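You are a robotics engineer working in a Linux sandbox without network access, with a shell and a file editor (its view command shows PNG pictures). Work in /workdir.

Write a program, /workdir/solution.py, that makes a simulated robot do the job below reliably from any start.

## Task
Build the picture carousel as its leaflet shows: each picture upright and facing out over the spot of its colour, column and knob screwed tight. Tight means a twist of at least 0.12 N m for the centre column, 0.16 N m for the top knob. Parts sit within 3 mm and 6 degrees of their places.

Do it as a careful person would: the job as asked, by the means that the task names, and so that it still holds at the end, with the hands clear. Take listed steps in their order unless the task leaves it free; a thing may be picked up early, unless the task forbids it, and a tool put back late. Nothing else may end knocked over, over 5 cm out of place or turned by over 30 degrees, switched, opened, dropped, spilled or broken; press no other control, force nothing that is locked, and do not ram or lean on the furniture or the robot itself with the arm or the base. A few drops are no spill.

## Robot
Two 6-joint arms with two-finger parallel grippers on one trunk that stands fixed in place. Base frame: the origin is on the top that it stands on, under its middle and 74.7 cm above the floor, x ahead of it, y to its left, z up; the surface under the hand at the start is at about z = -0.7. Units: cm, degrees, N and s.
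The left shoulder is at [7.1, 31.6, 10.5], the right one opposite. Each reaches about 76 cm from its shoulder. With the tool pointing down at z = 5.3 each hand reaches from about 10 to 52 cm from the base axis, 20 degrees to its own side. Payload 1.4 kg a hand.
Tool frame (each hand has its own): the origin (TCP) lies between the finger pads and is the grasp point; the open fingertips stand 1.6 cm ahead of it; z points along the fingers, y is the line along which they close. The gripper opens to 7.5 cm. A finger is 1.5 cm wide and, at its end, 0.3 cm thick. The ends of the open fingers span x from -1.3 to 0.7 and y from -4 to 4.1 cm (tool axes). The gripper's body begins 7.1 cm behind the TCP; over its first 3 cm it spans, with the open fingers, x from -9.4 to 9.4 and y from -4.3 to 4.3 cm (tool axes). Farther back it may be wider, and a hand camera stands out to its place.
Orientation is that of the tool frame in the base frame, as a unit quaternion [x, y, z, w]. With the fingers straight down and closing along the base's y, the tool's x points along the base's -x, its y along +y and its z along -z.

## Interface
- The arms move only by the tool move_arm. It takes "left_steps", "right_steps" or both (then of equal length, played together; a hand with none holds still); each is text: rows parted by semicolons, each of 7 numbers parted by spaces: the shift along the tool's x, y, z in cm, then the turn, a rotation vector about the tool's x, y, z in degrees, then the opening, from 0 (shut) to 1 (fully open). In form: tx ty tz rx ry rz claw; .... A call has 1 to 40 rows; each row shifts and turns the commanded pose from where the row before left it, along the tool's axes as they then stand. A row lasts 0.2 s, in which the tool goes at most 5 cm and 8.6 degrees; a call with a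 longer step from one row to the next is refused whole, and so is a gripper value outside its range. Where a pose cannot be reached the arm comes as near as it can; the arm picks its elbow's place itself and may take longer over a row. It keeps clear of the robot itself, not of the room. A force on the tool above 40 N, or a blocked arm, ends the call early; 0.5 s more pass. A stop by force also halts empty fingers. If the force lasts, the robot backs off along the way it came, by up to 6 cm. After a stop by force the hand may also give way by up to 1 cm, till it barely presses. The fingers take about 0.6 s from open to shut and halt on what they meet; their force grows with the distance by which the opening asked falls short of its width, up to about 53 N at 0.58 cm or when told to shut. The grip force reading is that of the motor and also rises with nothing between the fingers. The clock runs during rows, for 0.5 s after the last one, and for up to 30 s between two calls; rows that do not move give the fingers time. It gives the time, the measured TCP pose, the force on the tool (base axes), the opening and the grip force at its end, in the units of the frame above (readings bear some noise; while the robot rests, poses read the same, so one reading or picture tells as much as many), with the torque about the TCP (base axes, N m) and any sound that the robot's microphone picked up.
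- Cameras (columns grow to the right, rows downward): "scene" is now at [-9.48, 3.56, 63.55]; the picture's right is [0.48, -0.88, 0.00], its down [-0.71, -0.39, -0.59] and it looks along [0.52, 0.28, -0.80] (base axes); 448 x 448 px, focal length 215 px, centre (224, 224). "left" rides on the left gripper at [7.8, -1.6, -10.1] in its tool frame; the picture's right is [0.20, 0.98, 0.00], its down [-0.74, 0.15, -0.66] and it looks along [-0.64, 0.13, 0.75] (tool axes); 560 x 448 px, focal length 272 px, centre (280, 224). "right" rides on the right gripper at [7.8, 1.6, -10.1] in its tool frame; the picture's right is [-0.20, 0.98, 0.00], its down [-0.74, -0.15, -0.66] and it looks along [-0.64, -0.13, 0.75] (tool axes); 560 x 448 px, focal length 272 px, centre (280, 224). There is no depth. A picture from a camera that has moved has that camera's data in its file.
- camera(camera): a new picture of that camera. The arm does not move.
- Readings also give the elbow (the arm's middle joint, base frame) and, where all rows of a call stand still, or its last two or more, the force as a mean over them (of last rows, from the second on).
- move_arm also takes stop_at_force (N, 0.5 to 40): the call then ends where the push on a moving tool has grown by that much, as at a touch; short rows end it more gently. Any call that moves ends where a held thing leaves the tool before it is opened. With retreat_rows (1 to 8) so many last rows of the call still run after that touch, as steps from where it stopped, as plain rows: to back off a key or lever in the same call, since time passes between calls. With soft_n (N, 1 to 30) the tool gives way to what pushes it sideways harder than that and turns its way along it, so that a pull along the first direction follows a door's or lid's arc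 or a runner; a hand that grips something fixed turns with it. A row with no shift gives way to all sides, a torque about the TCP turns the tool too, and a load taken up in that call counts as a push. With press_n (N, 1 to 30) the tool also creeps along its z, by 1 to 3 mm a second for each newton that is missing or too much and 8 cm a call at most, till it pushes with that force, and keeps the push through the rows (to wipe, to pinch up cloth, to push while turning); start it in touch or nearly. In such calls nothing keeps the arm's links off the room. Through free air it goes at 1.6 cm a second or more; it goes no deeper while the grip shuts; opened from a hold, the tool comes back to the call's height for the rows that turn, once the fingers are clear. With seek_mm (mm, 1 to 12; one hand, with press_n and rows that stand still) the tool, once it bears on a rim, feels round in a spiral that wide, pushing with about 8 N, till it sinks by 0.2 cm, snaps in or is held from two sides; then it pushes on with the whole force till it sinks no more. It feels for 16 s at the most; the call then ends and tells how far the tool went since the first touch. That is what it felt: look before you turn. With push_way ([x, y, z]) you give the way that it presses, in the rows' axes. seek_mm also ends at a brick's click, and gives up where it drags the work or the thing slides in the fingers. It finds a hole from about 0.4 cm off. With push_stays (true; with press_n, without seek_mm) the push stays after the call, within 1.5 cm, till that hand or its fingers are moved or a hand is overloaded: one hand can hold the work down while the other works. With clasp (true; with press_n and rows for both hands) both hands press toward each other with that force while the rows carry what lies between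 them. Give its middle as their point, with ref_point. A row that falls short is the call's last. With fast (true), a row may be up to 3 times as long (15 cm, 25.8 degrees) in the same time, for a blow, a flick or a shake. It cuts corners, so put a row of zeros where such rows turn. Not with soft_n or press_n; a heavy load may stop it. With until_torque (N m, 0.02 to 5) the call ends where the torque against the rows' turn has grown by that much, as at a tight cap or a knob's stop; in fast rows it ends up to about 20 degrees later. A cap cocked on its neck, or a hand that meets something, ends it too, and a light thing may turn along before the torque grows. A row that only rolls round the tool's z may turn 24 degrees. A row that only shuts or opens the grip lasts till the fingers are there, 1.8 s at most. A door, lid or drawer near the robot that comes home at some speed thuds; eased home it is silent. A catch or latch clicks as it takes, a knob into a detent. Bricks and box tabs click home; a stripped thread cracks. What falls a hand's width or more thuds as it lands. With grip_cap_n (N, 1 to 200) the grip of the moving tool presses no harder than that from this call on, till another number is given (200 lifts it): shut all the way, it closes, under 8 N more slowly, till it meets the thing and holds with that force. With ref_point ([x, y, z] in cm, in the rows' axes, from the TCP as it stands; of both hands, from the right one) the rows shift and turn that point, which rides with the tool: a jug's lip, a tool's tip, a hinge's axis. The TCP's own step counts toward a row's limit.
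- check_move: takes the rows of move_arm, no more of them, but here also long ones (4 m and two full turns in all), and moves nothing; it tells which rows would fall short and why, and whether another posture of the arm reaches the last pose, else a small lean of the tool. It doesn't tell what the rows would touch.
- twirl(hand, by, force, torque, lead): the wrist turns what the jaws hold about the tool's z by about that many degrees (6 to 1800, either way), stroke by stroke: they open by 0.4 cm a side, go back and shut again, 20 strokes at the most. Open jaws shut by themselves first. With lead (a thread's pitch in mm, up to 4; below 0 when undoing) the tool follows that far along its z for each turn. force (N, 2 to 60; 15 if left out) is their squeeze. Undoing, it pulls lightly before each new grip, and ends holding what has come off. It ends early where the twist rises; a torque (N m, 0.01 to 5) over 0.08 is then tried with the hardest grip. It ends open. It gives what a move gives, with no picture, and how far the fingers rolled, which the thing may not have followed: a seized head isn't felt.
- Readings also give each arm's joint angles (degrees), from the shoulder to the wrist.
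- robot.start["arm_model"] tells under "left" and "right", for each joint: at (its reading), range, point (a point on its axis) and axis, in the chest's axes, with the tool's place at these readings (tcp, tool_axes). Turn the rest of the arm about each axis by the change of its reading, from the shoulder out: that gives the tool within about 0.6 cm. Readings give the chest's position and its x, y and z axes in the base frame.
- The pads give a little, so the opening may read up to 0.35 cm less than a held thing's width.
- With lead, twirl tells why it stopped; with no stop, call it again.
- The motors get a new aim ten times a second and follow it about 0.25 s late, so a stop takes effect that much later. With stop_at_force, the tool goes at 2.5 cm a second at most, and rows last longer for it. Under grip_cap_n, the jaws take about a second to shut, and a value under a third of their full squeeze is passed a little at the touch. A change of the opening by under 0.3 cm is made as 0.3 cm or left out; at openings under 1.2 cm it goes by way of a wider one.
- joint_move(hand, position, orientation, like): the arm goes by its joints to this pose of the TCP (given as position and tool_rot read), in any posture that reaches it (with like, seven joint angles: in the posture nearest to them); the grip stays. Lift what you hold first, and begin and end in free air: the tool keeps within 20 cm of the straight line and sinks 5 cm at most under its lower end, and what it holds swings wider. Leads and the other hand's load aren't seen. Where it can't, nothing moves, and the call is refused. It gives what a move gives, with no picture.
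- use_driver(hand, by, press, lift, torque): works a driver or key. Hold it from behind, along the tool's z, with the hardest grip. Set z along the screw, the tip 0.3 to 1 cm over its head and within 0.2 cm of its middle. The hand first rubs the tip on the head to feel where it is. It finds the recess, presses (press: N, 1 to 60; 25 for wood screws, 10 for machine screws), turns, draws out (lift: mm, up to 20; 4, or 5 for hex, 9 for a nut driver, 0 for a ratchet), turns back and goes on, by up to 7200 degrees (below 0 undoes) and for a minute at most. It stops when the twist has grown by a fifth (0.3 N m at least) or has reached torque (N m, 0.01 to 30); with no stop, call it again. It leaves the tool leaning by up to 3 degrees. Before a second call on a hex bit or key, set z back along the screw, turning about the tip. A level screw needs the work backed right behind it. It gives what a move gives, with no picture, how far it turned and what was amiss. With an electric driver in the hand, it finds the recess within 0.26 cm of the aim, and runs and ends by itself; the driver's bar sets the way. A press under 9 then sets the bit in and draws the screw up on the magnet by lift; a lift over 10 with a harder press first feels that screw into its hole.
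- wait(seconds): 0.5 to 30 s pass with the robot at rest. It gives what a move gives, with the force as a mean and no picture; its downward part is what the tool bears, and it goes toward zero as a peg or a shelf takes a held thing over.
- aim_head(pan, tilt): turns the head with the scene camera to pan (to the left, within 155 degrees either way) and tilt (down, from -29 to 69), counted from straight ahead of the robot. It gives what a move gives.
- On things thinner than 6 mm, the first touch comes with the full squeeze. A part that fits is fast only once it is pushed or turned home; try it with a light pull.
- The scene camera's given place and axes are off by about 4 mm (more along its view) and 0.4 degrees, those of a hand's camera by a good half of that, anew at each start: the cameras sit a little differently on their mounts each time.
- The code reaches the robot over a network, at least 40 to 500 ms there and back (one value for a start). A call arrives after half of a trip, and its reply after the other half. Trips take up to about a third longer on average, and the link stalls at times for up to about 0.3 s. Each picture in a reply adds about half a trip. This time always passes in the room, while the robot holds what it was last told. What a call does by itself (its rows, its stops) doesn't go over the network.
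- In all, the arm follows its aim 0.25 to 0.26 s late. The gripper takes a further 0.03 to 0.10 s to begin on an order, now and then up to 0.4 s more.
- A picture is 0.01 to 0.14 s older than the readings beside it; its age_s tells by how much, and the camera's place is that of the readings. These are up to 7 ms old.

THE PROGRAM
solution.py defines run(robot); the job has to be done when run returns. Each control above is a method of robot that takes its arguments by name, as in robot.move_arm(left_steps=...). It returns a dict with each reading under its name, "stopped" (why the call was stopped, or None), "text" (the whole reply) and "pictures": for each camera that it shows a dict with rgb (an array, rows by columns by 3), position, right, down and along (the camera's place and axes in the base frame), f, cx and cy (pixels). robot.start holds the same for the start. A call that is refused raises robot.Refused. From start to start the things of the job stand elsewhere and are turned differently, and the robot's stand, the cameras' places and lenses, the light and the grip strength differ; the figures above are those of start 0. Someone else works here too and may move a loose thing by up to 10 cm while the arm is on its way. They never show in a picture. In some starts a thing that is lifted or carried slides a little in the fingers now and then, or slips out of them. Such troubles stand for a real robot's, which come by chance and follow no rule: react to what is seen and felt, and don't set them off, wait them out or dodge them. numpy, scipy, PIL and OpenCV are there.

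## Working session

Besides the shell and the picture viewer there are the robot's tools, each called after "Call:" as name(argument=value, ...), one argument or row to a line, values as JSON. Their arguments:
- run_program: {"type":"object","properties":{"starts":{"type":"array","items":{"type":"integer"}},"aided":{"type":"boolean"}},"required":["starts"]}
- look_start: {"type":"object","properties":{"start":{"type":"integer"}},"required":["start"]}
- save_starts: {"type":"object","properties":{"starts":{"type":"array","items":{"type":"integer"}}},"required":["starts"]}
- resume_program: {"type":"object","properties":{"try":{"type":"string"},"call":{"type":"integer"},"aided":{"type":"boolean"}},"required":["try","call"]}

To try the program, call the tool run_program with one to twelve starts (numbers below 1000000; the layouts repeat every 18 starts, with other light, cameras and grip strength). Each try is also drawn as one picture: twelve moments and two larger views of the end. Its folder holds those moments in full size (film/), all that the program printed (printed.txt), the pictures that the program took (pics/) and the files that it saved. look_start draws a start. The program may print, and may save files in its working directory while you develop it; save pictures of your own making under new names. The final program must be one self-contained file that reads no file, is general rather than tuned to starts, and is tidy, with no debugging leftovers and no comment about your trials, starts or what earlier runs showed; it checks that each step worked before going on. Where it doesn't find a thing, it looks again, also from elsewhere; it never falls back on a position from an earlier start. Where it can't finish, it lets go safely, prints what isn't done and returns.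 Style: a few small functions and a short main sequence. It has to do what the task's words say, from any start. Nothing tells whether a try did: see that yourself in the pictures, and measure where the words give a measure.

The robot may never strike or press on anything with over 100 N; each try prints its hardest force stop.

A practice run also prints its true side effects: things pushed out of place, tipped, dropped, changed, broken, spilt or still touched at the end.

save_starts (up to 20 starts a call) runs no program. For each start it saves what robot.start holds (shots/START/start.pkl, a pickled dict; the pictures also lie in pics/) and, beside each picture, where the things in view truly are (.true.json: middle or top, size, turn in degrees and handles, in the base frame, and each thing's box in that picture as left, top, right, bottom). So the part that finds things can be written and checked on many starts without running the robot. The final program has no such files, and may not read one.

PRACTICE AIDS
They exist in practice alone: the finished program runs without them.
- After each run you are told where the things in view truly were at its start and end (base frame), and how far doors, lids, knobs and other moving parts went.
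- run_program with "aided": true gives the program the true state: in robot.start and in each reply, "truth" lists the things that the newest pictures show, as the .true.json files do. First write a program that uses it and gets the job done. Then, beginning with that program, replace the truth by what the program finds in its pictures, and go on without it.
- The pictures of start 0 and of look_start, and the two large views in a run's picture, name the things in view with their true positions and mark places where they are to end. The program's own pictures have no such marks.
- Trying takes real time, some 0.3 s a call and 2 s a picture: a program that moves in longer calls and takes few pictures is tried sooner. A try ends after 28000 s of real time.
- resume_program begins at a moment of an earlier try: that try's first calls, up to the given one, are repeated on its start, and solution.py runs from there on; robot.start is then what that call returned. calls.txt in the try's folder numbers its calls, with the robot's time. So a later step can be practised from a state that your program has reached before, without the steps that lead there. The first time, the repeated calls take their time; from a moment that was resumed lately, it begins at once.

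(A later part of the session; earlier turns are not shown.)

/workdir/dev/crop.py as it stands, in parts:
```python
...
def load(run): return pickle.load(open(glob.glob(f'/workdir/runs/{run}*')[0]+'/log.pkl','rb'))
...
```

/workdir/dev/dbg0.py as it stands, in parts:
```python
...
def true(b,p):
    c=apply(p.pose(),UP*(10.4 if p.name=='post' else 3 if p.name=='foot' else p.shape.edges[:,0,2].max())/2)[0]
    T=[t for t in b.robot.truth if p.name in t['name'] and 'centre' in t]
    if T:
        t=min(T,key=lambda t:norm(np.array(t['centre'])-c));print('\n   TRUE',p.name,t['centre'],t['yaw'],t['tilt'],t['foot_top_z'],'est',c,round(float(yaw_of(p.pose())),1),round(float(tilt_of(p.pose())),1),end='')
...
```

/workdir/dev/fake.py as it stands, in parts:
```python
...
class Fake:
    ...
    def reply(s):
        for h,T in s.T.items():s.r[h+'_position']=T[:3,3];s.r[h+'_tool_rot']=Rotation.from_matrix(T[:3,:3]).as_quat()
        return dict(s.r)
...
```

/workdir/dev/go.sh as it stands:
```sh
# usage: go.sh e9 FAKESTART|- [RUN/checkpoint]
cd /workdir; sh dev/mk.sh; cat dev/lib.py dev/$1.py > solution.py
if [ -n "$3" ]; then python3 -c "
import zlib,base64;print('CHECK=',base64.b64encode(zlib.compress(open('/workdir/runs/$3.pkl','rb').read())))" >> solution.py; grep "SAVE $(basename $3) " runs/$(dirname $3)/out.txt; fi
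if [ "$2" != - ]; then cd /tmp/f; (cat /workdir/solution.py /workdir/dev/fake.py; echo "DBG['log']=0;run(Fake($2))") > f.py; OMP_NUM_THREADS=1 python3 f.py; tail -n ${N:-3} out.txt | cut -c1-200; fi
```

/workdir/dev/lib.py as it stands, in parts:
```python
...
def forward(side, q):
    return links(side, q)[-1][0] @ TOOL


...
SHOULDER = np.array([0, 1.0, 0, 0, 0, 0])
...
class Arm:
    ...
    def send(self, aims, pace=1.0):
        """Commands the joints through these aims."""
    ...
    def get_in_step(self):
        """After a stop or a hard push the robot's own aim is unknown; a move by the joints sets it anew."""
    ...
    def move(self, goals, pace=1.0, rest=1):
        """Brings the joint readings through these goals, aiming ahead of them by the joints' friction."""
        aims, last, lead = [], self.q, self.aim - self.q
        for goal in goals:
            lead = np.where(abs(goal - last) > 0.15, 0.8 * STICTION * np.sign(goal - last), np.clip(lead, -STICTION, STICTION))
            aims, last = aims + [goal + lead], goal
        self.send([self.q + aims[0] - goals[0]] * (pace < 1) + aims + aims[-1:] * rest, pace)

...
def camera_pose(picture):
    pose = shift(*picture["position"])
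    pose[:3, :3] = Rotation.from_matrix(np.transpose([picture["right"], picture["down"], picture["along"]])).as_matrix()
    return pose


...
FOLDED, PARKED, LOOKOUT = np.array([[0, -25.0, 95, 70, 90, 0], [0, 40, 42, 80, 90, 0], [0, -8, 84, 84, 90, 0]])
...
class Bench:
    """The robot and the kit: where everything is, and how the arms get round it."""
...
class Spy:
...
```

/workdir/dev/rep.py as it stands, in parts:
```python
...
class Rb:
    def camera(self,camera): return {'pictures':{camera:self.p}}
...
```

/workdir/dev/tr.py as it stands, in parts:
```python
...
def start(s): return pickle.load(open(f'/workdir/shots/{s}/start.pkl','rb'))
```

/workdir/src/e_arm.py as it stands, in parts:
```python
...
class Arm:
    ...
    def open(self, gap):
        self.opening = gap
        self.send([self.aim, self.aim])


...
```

View /workdir/runs/043_start279/film.png

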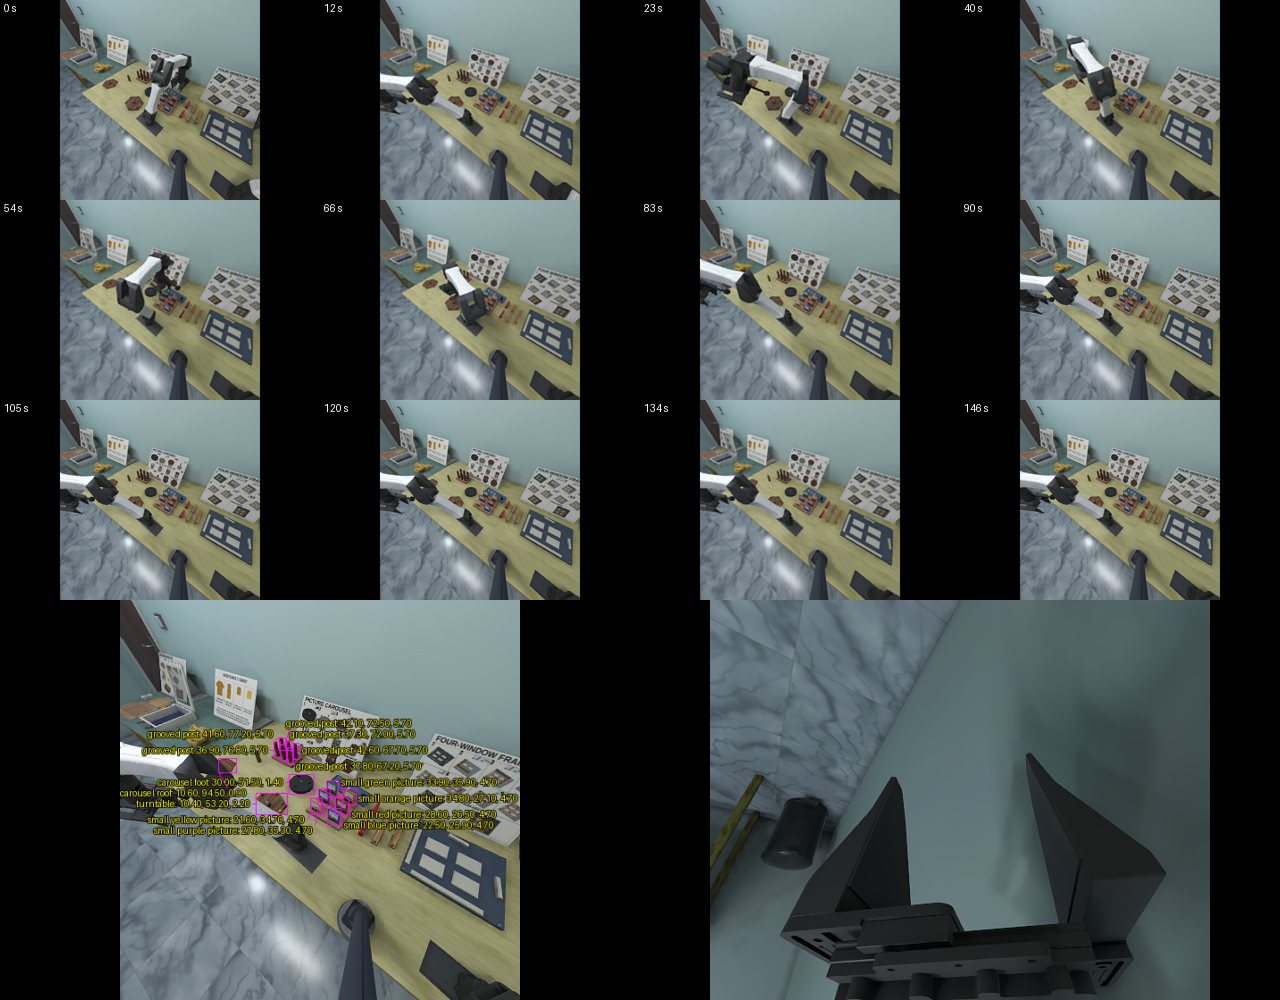

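Call:
look_start(
  start=279,
)

```text
time: 0.0
left_position: [39.72, 29.39, 11.24]
left_tool_rot: [-0.004, 1.0, -0.006, -0.006]
left_contact_force: [-0.4, 0.1, 0.0]
left_torque: [0.0, -0.01, 0.01]
left_finger_gap: 7.51
left_grip_force: 0.1
left_joint angles: [0.6, 25.1, 0.0, 76.9, 78.7, 89.3, 1.0]
left_elbow: [19.2, 29.9, 34.42]
right_position: [39.78, -29.35, 12.1]
right_tool_rot: [0.004, 1.0, 0.007, -0.01]
right_contact_force: [0.7, 0.0, -0.8]
right_torque: [-0.03, 0.0, -0.02]
right_finger_gap: 7.51
right_grip_force: 0.0
right_joint angles: [0.5, 25.9, 0.0, 73.8, 81.5, 89.2, 1.1]
right_elbow: [19.49, -29.91, 34.31]
chest position: [-0.01, 0.01, 10.49]
chest axes: [[1.0, 0.0, 0.0], [0.0, 1.0, 0.0], [0.0, 0.0, 1.0]]
head pan, tilt: [40.4, 51.2]
pictures: runs/044_start279/pics/000_scene.png, runs/044_start279/pics/000_right.png, runs/044_start279/pics/000_left.png
```

```bash
cd /workdir; head -20 runs/043_start279/calls.txt | cut -c1-250; ls runs/043_start279 runs/043_start279/film
```

```text
1 0.1 s camera
2 5.6 s move_arm
3 6.5 s joint_move
4 10.3 s move_arm
5 12.0 s move_arm
6 12.8 s joint_move
7 15.9 s move_arm
8 16.6 s move_arm
9 16.7 s camera
10 22.7 s move_arm
11 23.5 s joint_move
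12 25.4 s move_arm
13 27.0 s move_arm
14 27.9 s joint_move
15 30.1 s move_arm
16 30.2 s camera
17 40.4 s move_arm
18 40.5 s camera
19 46.6 s move_arm
20 46.7 s camera
runs/043_start279:
calls.txt
film
film.png
o0.jpg
o1.jpg
o10.jpg
o11.jpg
o12.jpg
o13.jpg
o14.jpg
o15.jpg
o2.jpg
o3.jpg
o4.jpg
o5.jpg
o6.jpg
o7.jpg
o8.jpg
o9.jpg
out.txt
pics
printed.txt
solution.py
v10.pkl
v11.pkl
v3.pkl
v5.pkl
v6.pkl
v7.pkl
v8.pkl
v9.pkl

runs/043_start279/film:
00_0s.png
01_12s.png
02_23s.png
03_40s.png
04_54s.png
05_66s.png
06_83s.png
07_90s.png
08_105s.png
09_120s.png
10_134s.png
11_146s.png
```

```bash
cd /workdir; python3 - <<'E'
import cv2,numpy as np
a=[cv2.imread(f'runs/044_start279/pics/000_{k}.png') for k in ('scene','left','right')]
b=[cv2.imread(f'shots/9/pics/000_{k}.png') for k in ('scene','left','right')]
f=lambda a:np.hstack([a[0],a[1][::-1,::-1],a[2][::-1,::-1]])
cv2.imwrite('v/m.png',np.vstack([f(a),f(b)]))
E
cat runs/044_start279/pics/000_scene.json; python3 -c "
import json;d=json.load(open('/workdir/shots/9/pics/000_scene.true.json'));print(d.keys());print([ (t['name'],t.get('centre')) for t in d['things']][:60])"
```

```text
{"position": [-10.16, 4.97, 63.86], "right": [0.6487, -0.7611, 0.0], "down": [-0.5931, -0.5055, -0.6267], "along": [0.4769, 0.4065, -0.7793], "f": 196.0, "cx": 224.0, "cy": 224.0, "age_s": 0.024}dict_keys(['time_s', 'things'])
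[('carousel foot', [49.2, 28.6, 1.2]), ('nylon glide', [49.1, 10.6, 0.7]), ('nylon glide', [46.5, 8.1, 0.7]), ('turntable', [36.5, 43.7, 2.0]), ('grooved post', [71.9, 41.6, 5.5]), ('grooved post', [68.9, 37.9, 5.5]), ('grooved post', [65.8, 34.2, 5.5]), ('grooved post', [75.6, 38.6, 5.5]), ('grooved post', [72.6, 34.9, 5.5]), ('grooved post', [69.5, 31.1, 5.5]), ('small red picture', [30.6, 11.9, 4.4]), ('small yellow picture', [31.4, 22.6, 4.4]), ('small green picture', [41.0, 14.8, 4.4]), ('small blue picture', [25.8, 15.8, 4.4]), ('small orange picture', [35.4, 8.0, 4.4]), ('small purple picture', [36.2, 18.7, 4.4])]
```

View /workdir/v/m.png

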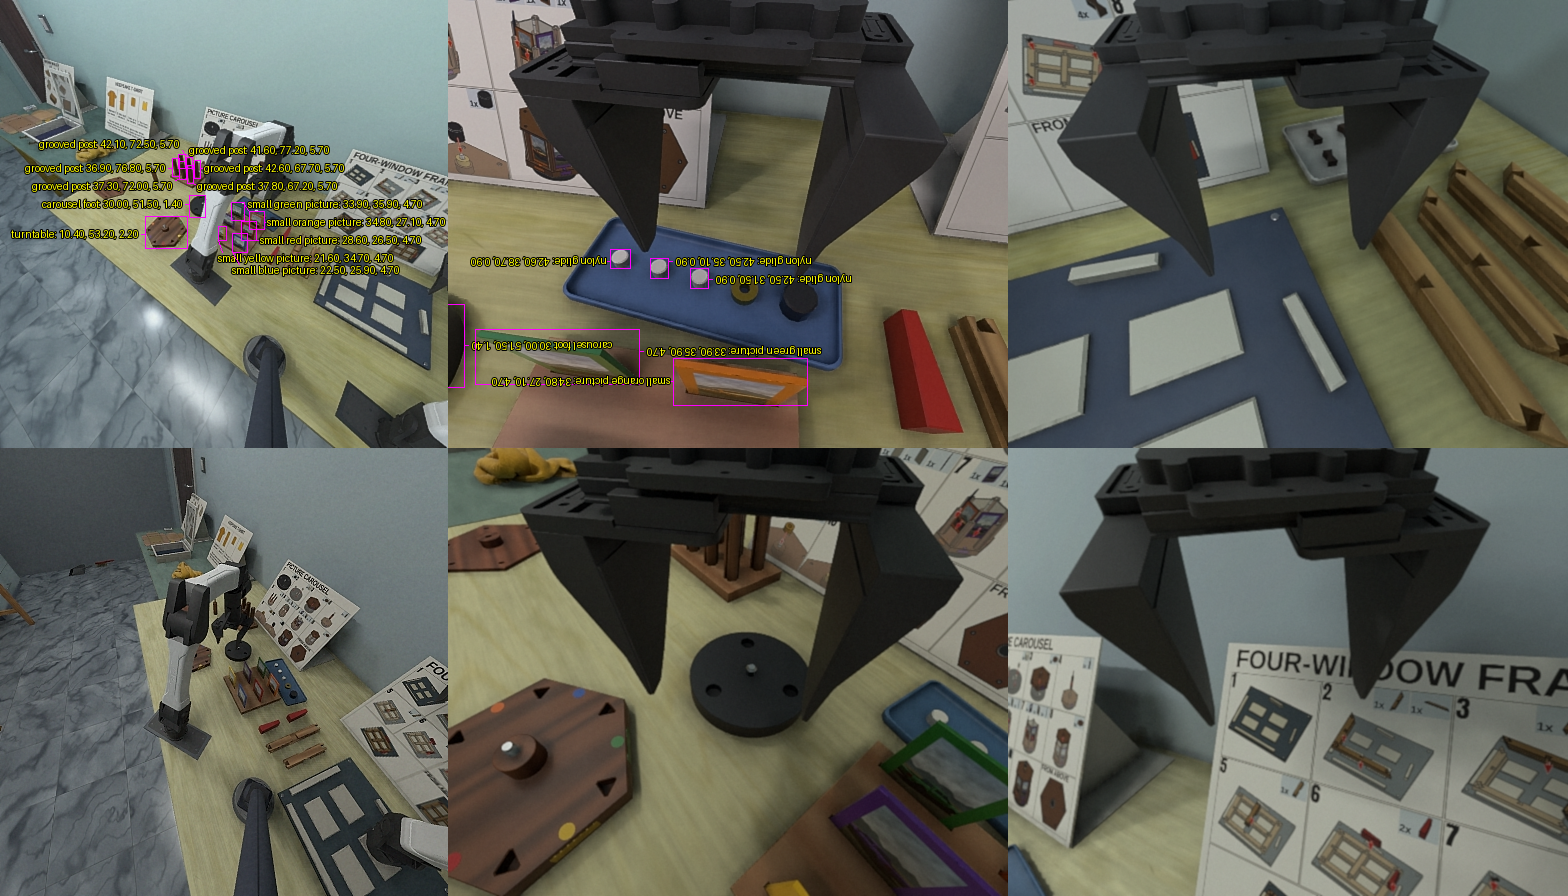

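```bash
cd /workdir; cp -r src dev/src_042; cat > dev/e16.py <<'E'

@guarded
def run(robot):
    b=Bench(Spy(robot))
    P=np.array([0,-38,47,25,90,0.])
    for arm in b.arms:
        arm.move([arm.q - 15 * SHOULDER, np.r_[arm.q[0], FOLDED[1:]],FOLDED], 1.6)
        print(arm.q,arm.reply[arm.name+'_joint angles'],b.robot.t)
        for goal in (P,FOLDED,P,FOLDED):
            arm.aim,arm.in_step=goal,False;arm.get_in_step()
            print('\njm',arm.in_step,arm.q,arm.reply[arm.name+'_joint angles'],b.robot.t)
        for goal in (P,FOLDED,P):
            arm.send([goal]*2,1.6)
            print('\nrows',arm.q,arm.reply[arm.name+'_joint angles'],b.robot.t)
    robot.camera(camera='scene')
    for pan in (-100,100):
        robot.aim_head(pan=pan,tilt=40);robot.camera(camera='scene')
E
sh dev/go.sh e16 -; cd dev; python3 - <<'E'
from lib import *
import json
p=json.load(open('../runs/044_start279/pics/000_right.json'));C=camera_pose(p)
for u,v in ((97,347),(0,282)):
    d=C[:3,:3]@[(u-p['cx'])/p['f'],(v-p['cy'])/p['f'],1];print(C[:3,3]-d*C[2,3]/d[2])
s=pickle.load(open('../shots/9/start.pkl','rb'));print([j['range'] for j in s['arm_model']['left']['joints']] if 'joints' in s['arm_model']['left'] else s['arm_model']['left'].keys())
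print(forward(1,FOLDED)[:3,3],forward(1,PARKED)[:3,3],forward(1,LOOKOUT)[:3,3])
E
```

```text
[ 69.81 -67.11   0.  ]
[ 51.85 -68.21   0.  ]
dict_keys(['at', 'range', 'point', 'axis', 'slides', 'tcp', 'tool_axes'])
[23.89  0.   27.21] [45.64  0.   15.86] [24.73  0.   24.31]
```

Call:
run_program(
  starts=[279,0],
  aided=true,
)

```text
start 279: the program ran to its end; ended at 39 s after 21 calls; force stops 0; side effects: none; picture: runs/045_start279/film.png
truly, at the start (base frame, cm): carousel foot middle [30.0, 51.5, 1.4], turned 89.0 degrees; nylon glide middle [42.6, 38.7, 0.9], turned 89.0 degrees; nylon glide middle [42.5, 35.1, 0.9], turned 89.0 degrees; nylon glide middle [42.5, 31.5, 0.9], turned 89.0 degrees; turntable middle [10.4, 53.2, 2.2], turned -167.0 degrees; grooved post middle [36.9, 76.8, 5.7], turned -54.0 degrees; grooved post middle [37.3, 72.0, 5.7], turned -54.0 degrees; grooved post middle [37.8, 67.2, 5.7], turned -54.0 degrees; grooved post middle [41.6, 77.2, 5.7], turned -54.0 degrees; grooved post middle [42.1, 72.5, 5.7], turned -54.0 degrees; grooved post middle [42.6, 67.7, 5.7], turned -54.0 degrees; small red picture middle [28.6, 26.5, 4.7], turned -84.0 degrees; small yellow picture middle [21.6, 34.7, 4.7], turned -84.0 degrees; small green picture middle [33.9, 35.9, 4.7], turned -84.0 degrees; small blue picture middle [22.5, 25.9, 4.7], turned -84.0 degrees; small orange picture middle [34.8, 27.1, 4.7], turned -84.0 degrees
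truly, at the end (base frame, cm): carousel foot middle [30.0, 51.5, 1.4], turned 89.0 degrees; nylon glide middle [42.6, 38.7, 0.9], turned 89.0 degrees; nylon glide middle [42.5, 35.1, 0.9], turned 89.0 degrees; nylon glide middle [42.5, 31.5, 0.9], turned 89.0 degrees; turntable middle [10.4, 53.2, 2.2], turned -167.0 degrees; grooved post middle [36.9, 76.8, 5.7], turned -54.0 degrees; grooved post middle [37.3, 72.0, 5.7], turned -54.0 degrees; grooved post middle [37.8, 67.2, 5.7], turned -54.0 degrees; grooved post middle [41.6, 77.2, 5.7], turned -54.0 degrees; grooved post middle [42.1, 72.5, 5.7], turned -54.0 degrees; grooved post middle [42.6, 67.7, 5.7], turned -54.0 degrees; small red picture middle [28.6, 26.5, 4.7], turned -84.0 degrees; small yellow picture middle [21.6, 34.7, 4.7], turned -84.0 degrees; small green picture middle [33.9, 35.9, 4.7], turned -84.0 degrees; small blue picture middle [22.5, 25.9, 4.7], turned -84.0 degrees; small orange picture middle [34.8, 27.1, 4.7], turned -84.0 degrees

start 0: the program ran to its end; ended at 29 s after 15 calls; force stops 0; side effects: none; picture: runs/045_start0/film.png
truly, at the start (base frame, cm): carousel foot middle [24.4, 12.1, 0.8], turned 128.0 degrees; turntable middle [25.5, 34.0, 1.6], turned -18.0 degrees; grooved post middle [46.2, 37.8, 5.1], turned -63.0 degrees; grooved post middle [46.0, 33.0, 5.1], turned -63.0 degrees; grooved post middle [45.7, 28.2, 5.1], turned -63.0 degrees; grooved post middle [51.0, 37.5, 5.1], turned -63.0 degrees; grooved post middle [50.8, 32.7, 5.1], turned -63.0 degrees; grooved post middle [50.5, 27.9, 5.1], turned -63.0 degrees; small red picture middle [30.3, -10.6, 4.0], turned -93.0 degrees; small yellow picture middle [24.6, -1.4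, 4.0], turned -93.0 degrees; small green picture middle [37.0, -2.2, 4.0], turned -93.0 degrees; small blue picture middle [24.1, -10.2, 4.0], turned -93.0 degrees; small orange picture middle [36.5, -10.9, 4.0], turned -93.0 degrees; small purple picture middle [30.8, -1.8, 4.0], turned -93.0 degrees; carousel roof middle [23.9, 55.6, 0.2], turned -70.0 degrees; brass collar middle [45.0, -2.3, 0.2], turned 91.0 degrees
truly, at the end (base frame, cm): carousel foot middle [24.4, 12.1, 0.8], turned 128.0 degrees; turntable middle [25.5, 34.0, 1.6], turned -18.0 degrees; grooved post middle [46.2, 37.8, 5.1], turned -63.0 degrees; grooved post middle [46.0, 33.0, 5.1], turned -63.0 degrees; grooved post middle [45.7, 28.2, 5.1], turned -63.0 degrees; grooved post middle [51.0, 37.5, 5.1], turned -63.0 degrees; grooved post middle [50.8, 32.7, 5.1], turned -63.0 degrees; grooved post middle [50.5, 27.9, 5.1], turned -63.0 degrees; small red picture middle [30.3, -10.6, 4.0], turned -93.0 degrees; small yellow picture middle [24.6, -1.4, 4.0], turned -93.0 degrees; small green picture middle [37.0, -2.2, 4.0], turned -93.0 degrees; small blue picture middle [24.1, -10.2, 4.0], turned -93.0 degrees; small orange picture middle [36.5, -10.9, 4.0], turned -93.0 degrees; small purple picture middle [30.8, -1.8, 4.0], turned -93.0 degrees; carousel roof middle [23.9, 55.6, 0.2], turned -70.0 degrees; brass collar middle [45.0, -2.3, 0.2], turned 91.0 degrees
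```

```bash
cd /workdir; cat runs/045*279/out.txt | grep -v '^$' | cut -c1-200; ls runs/045*/pics; python3 - <<'E'
import cv2,numpy as np,glob
cv2.imwrite('v/m.png',np.vstack([np.hstack([cv2.imread(f) for f in sorted(glob.glob(d+'/pics/*scene.png'))[1:]][::1][:5]) for d in sorted(glob.glob('runs/045*'))]))
E
```

```text
[  0.08 -26.23  95.18  70.2   90.1    0.17] [0.0, -26.1, 0.0, 95.0, 70.3, 89.9, 0.1] 1.8
 SYNC True (179.4 24.9 -38.8 -156.6 1.1 -179.7)
jm True [ 179.44   -1.32   56.39  -86.38   91.23 -179.55] [-0.4, -39.8, 0.0, 46.4, 24.7, 88.8, 0.3] 3.2
 SYNC True (-179.0 -22.7 38.3 154.2 -.4 179.4)
jm True [  0.46 -23.98  94.69  67.82  90.87  -0.12] [0.4, -24.0, 0.0, 94.8, 67.8, 90.8, -0.1] 4.6
 SYNC True (178.6 22.9 -38.6 -154.1 .3 -179.2)
jm True [ 179.03   -1.1    56.07  -86.29   91.17 -179.35] [-0.9, -39.6, 0.0, 46.0, 24.9, 88.9, 0.6] 6.0
 SYNC True (-178.6 -22.9 38.6 154.1 -.3 179.3)
jm True [  0.4  -23.99  94.67  67.85  90.87  -0.05] [0.3, -24.0, 0.0, 94.7, 67.9, 90.8, -0.1] 7.3
rows [-179.86   -3.13   56.14  -87.1    90.4   179.5 ] [0.0, -38.1, 0.0, 46.8, 25.4, 89.5, -0.4] 10.4
rows [  0.18 -25.18  94.34  68.89  90.51  -0.13] [0.1, -25.2, 0.0, 94.3, 68.9, 90.4, -0.2] 13.4
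rows [-179.64   -3.07   55.93  -87.55   90.44 -179.77] [0.4, -38.0, 0.0, 46.7, 25.9, 89.5, 0.2] 16.0
[ -0.14 -26.01  94.88  70.42  89.88   0.15] [-0.1, -26.0, 0.0, 94.8, 70.5, 89.9, 0.1] 17.9
 SYNC True (179.7 24.8 -38.9 -156.0 .6 -180.0)
jm True [ 179.56   -1.2    55.97  -85.62   90.52 -179.83] [-0.5, -39.3, 0.0, 45.6, 24.6, 89.5, 0.3] 19.3
 SYNC True (-179.4 -23.0 39.6 153.5 -.5 180.0)
jm True [  0.18 -24.23  95.53  67.84  90.01   0.18] [0.1, -24.3, 0.0, 95.6, 67.8, 90.0, 0.2] 20.6
 SYNC True (179.8 23.3 -39.9 -153.2 .2 -180.0)
jm True [ 179.98   -0.95   55.59  -85.39   90.18 -179.79] [0.0, -39.1, 0.0, 45.1, 24.8, 89.8, 0.2] 22.0
 SYNC True (-179.9 -23.2 39.4 153.4 -.2 179.9)
jm True [  0.12 -24.1   95.02  67.97  89.97   0.13] [0.1, -24.1, 0.0, 95.0, 67.9, 90.0, 0.2] 23.4
rows [-179.73   -3.08   55.62  -87.09   90.56 -179.84] [0.2, -37.9, 0.0, 46.8, 25.6, 89.5, 0.2] 26.1
rows [  0.29 -24.94  94.22  68.88  89.76   0.38] [0.2, -25.0, 0.0, 94.3, 68.8, 89.7, 0.3] 28.9
rows [-179.4    -2.5    55.14  -87.08   89.29  179.86] [0.6, -37.6, 0.0, 45.6, 26.5, 90.7, -0.1] 31.8
runs/045_start0/pics:
000_left.json
000_left.png
000_right.json
000_right.png
000_scene.json
000_scene.png

runs/045_start279/pics:
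000_left.json
000_left.png
000_right.json
000_right.png
000_scene.json
000_scene.png
022_scene.json
022_scene.png
024_scene.json
024_scene.png
026_scene.json
026_scene.pngTraceback (most recent call last):
  File "<stdin>", line 2, in <module>
    return _nx.concatenate(arrs, 1, dtype=dtype, casting=casting)
           ~~~~~~~~~~~~~~~^^^^^^^^^^^^^^^^^^^^^^^^^^^^^^^^^^^^^^^
ValueError: need at least one array to concatenate
```

View /workdir/v/m.png

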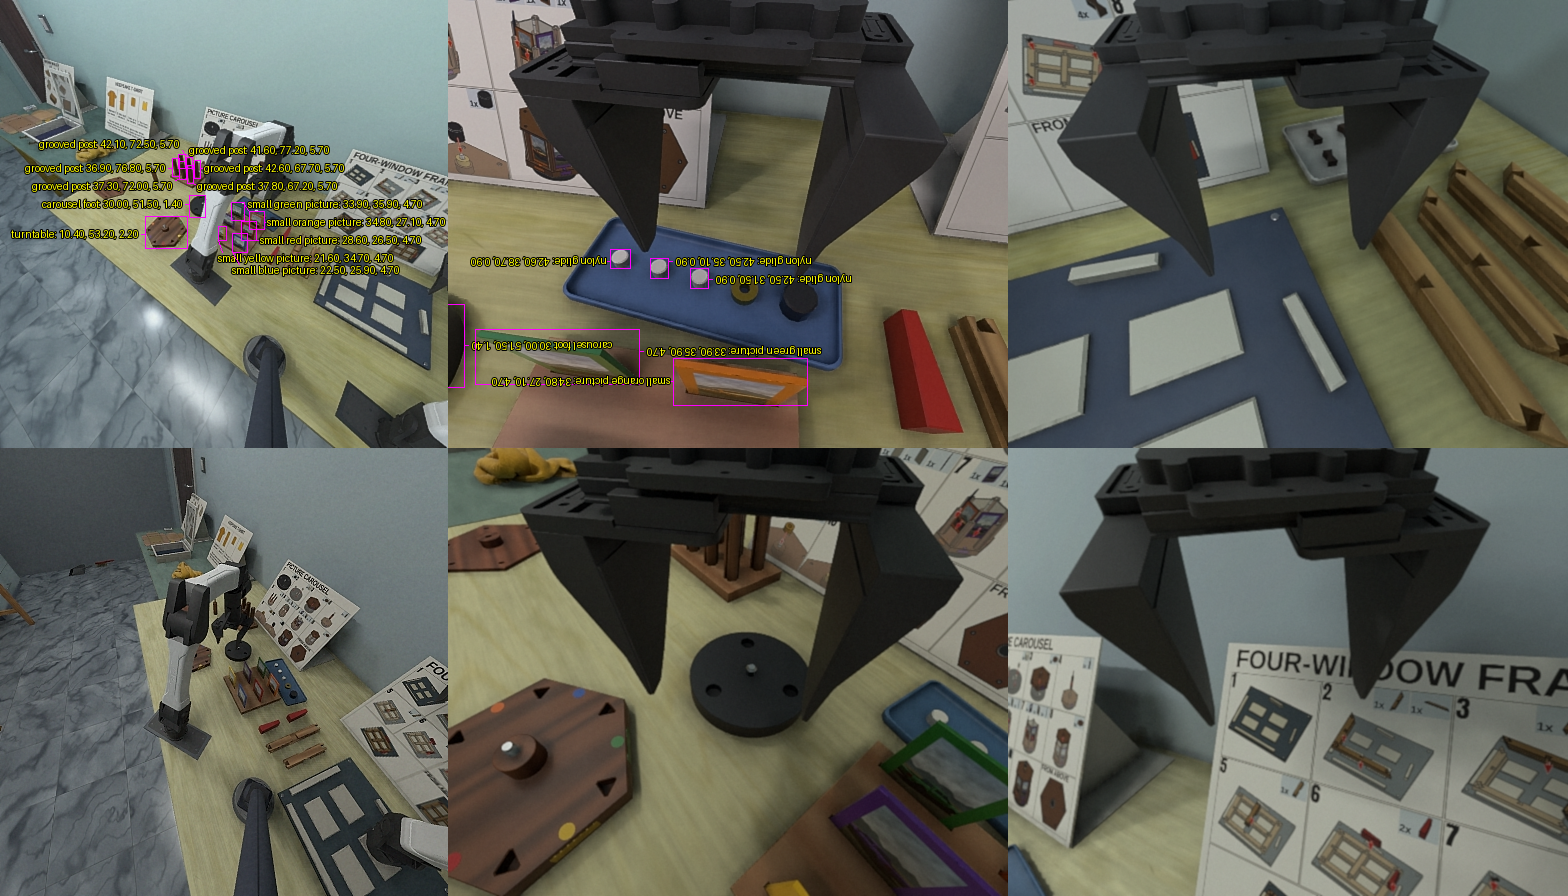

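```bash
cd /workdir; cat runs/045*t0/out.txt | grep -v '^$' | grep -v SYNC| cut -c1-250; cat runs/045*t0/calls.txt | tr '\n' ';'; python3 - <<'E'
import cv2,numpy as np,glob,pickle
cv2.imwrite('v/m.png',np.hstack([cv2.imread(f) for f in sorted(glob.glob('runs/045_start279/pics/*scene.png'))[1:]]))
s=pickle.load(open('shots/9/start.pkl','rb'));print(s['arm_model']['left']['range'])
E
```

```text
[  0.67 -25.16  95.01  70.16  89.81   0.49] [0.7, -25.2, 0.0, 95.0, 70.2, 89.8, 0.5] 3.2
jm True [ 179.05   -1.42   56.17  -86.3    91.62 -179.03] [-0.9, -39.4, 0.0, 46.0, 25.0, 88.4, 0.9] 4.5
jm True [  0.94 -24.16  94.6   67.62  91.09  -0.33] [0.9, -24.1, 0.0, 94.6, 67.6, 91.1, -0.3] 5.8
jm True [ 179.46   -1.21   56.14  -86.25   90.98 -179.61] [-0.6, -39.6, 0.0, 46.0, 24.9, 89.0, 0.4] 7.2
jm True [  0.73 -23.99  94.63  67.64  90.9    0.02] [0.7, -23.9, 0.0, 94.5, 67.7, 90.9, 0.0] 8.5
rows [ 179.14   -2.81   55.72  -87.21   90.92 -179.06] [-0.9, -37.9, 0.0, 46.1, 26.1, 89.0, 1.0] 11.6
rows [  0.66 -25.34  94.03  69.38  90.8    0.47] [0.6, -25.4, 0.0, 94.1, 69.3, 90.6, 0.4] 14.8
rows [ 177.57   -3.04   55.61  -87.68   92.33 -177.71] [-2.5, -37.8, 0.0, 46.5, 26.3, 87.6, 2.2] 17.4
[ -0.12 -26.12  95.    70.51  89.81  -0.05] [-0.2, -26.1, 0.0, 95.0, 70.5, 89.8, 0.0] 19.1
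jm True [-179.54   -1.21   56.57  -86.21   89.6   179.89] [0.4, -39.9, 0.0, 46.2, 24.6, 90.4, -0.1] 20.5
jm True [  0.27 -24.07  94.81  67.57  90.31  -0.09] [0.3, -24.1, 0.0, 94.9, 67.6, 90.3, -0.1] 21.8
jm True [-179.76   -1.     56.23  -86.08   89.54  179.88] [0.2, -39.8, 0.0, 46.1, 24.6, 90.4, -0.1] 23.1
jm True [  0.14 -23.87  94.6   67.91  90.42  -0.02] [0.1, -23.9, 0.0, 94.6, 67.9, 90.4, -0.1] 24.4
rows [179.78  -3.4   56.81 -87.97  90.05 179.96] [-0.3, -38.5, 0.0, 47.5, 25.7, 89.9, 0.0] 27.1
   ! move_arm right hand out of reach, approached as far as the arm can: row 3 (row 3: the arm can't take that pose from this posture; short by 1.2 cm and 2.0 degrees)<run_path>.Trouble: the right arm was stopped
1 3.2 s move_arm;2 4.5 s joint_move;3 5.8 s joint_move;4 7.2 s joint_move;5 8.5 s joint_move;6 11.6 s move_arm;7 14.8 s move_arm;8 17.4 s move_arm;9 19.1 s move_arm;10 20.5 s joint_move;11 21.8 s joint_move;12 23.1 s joint_move;13 24.4 s joint_move;14 27.1 s move_arm;15 28.9 s move_arm;[[-148.0, 173.0], [-88.0, 118.0], [0.0, 0.0], [2.0, 175.0], [-88.0, 88.0], [2.0, 178.0], [-118.0, 118.0]]
```

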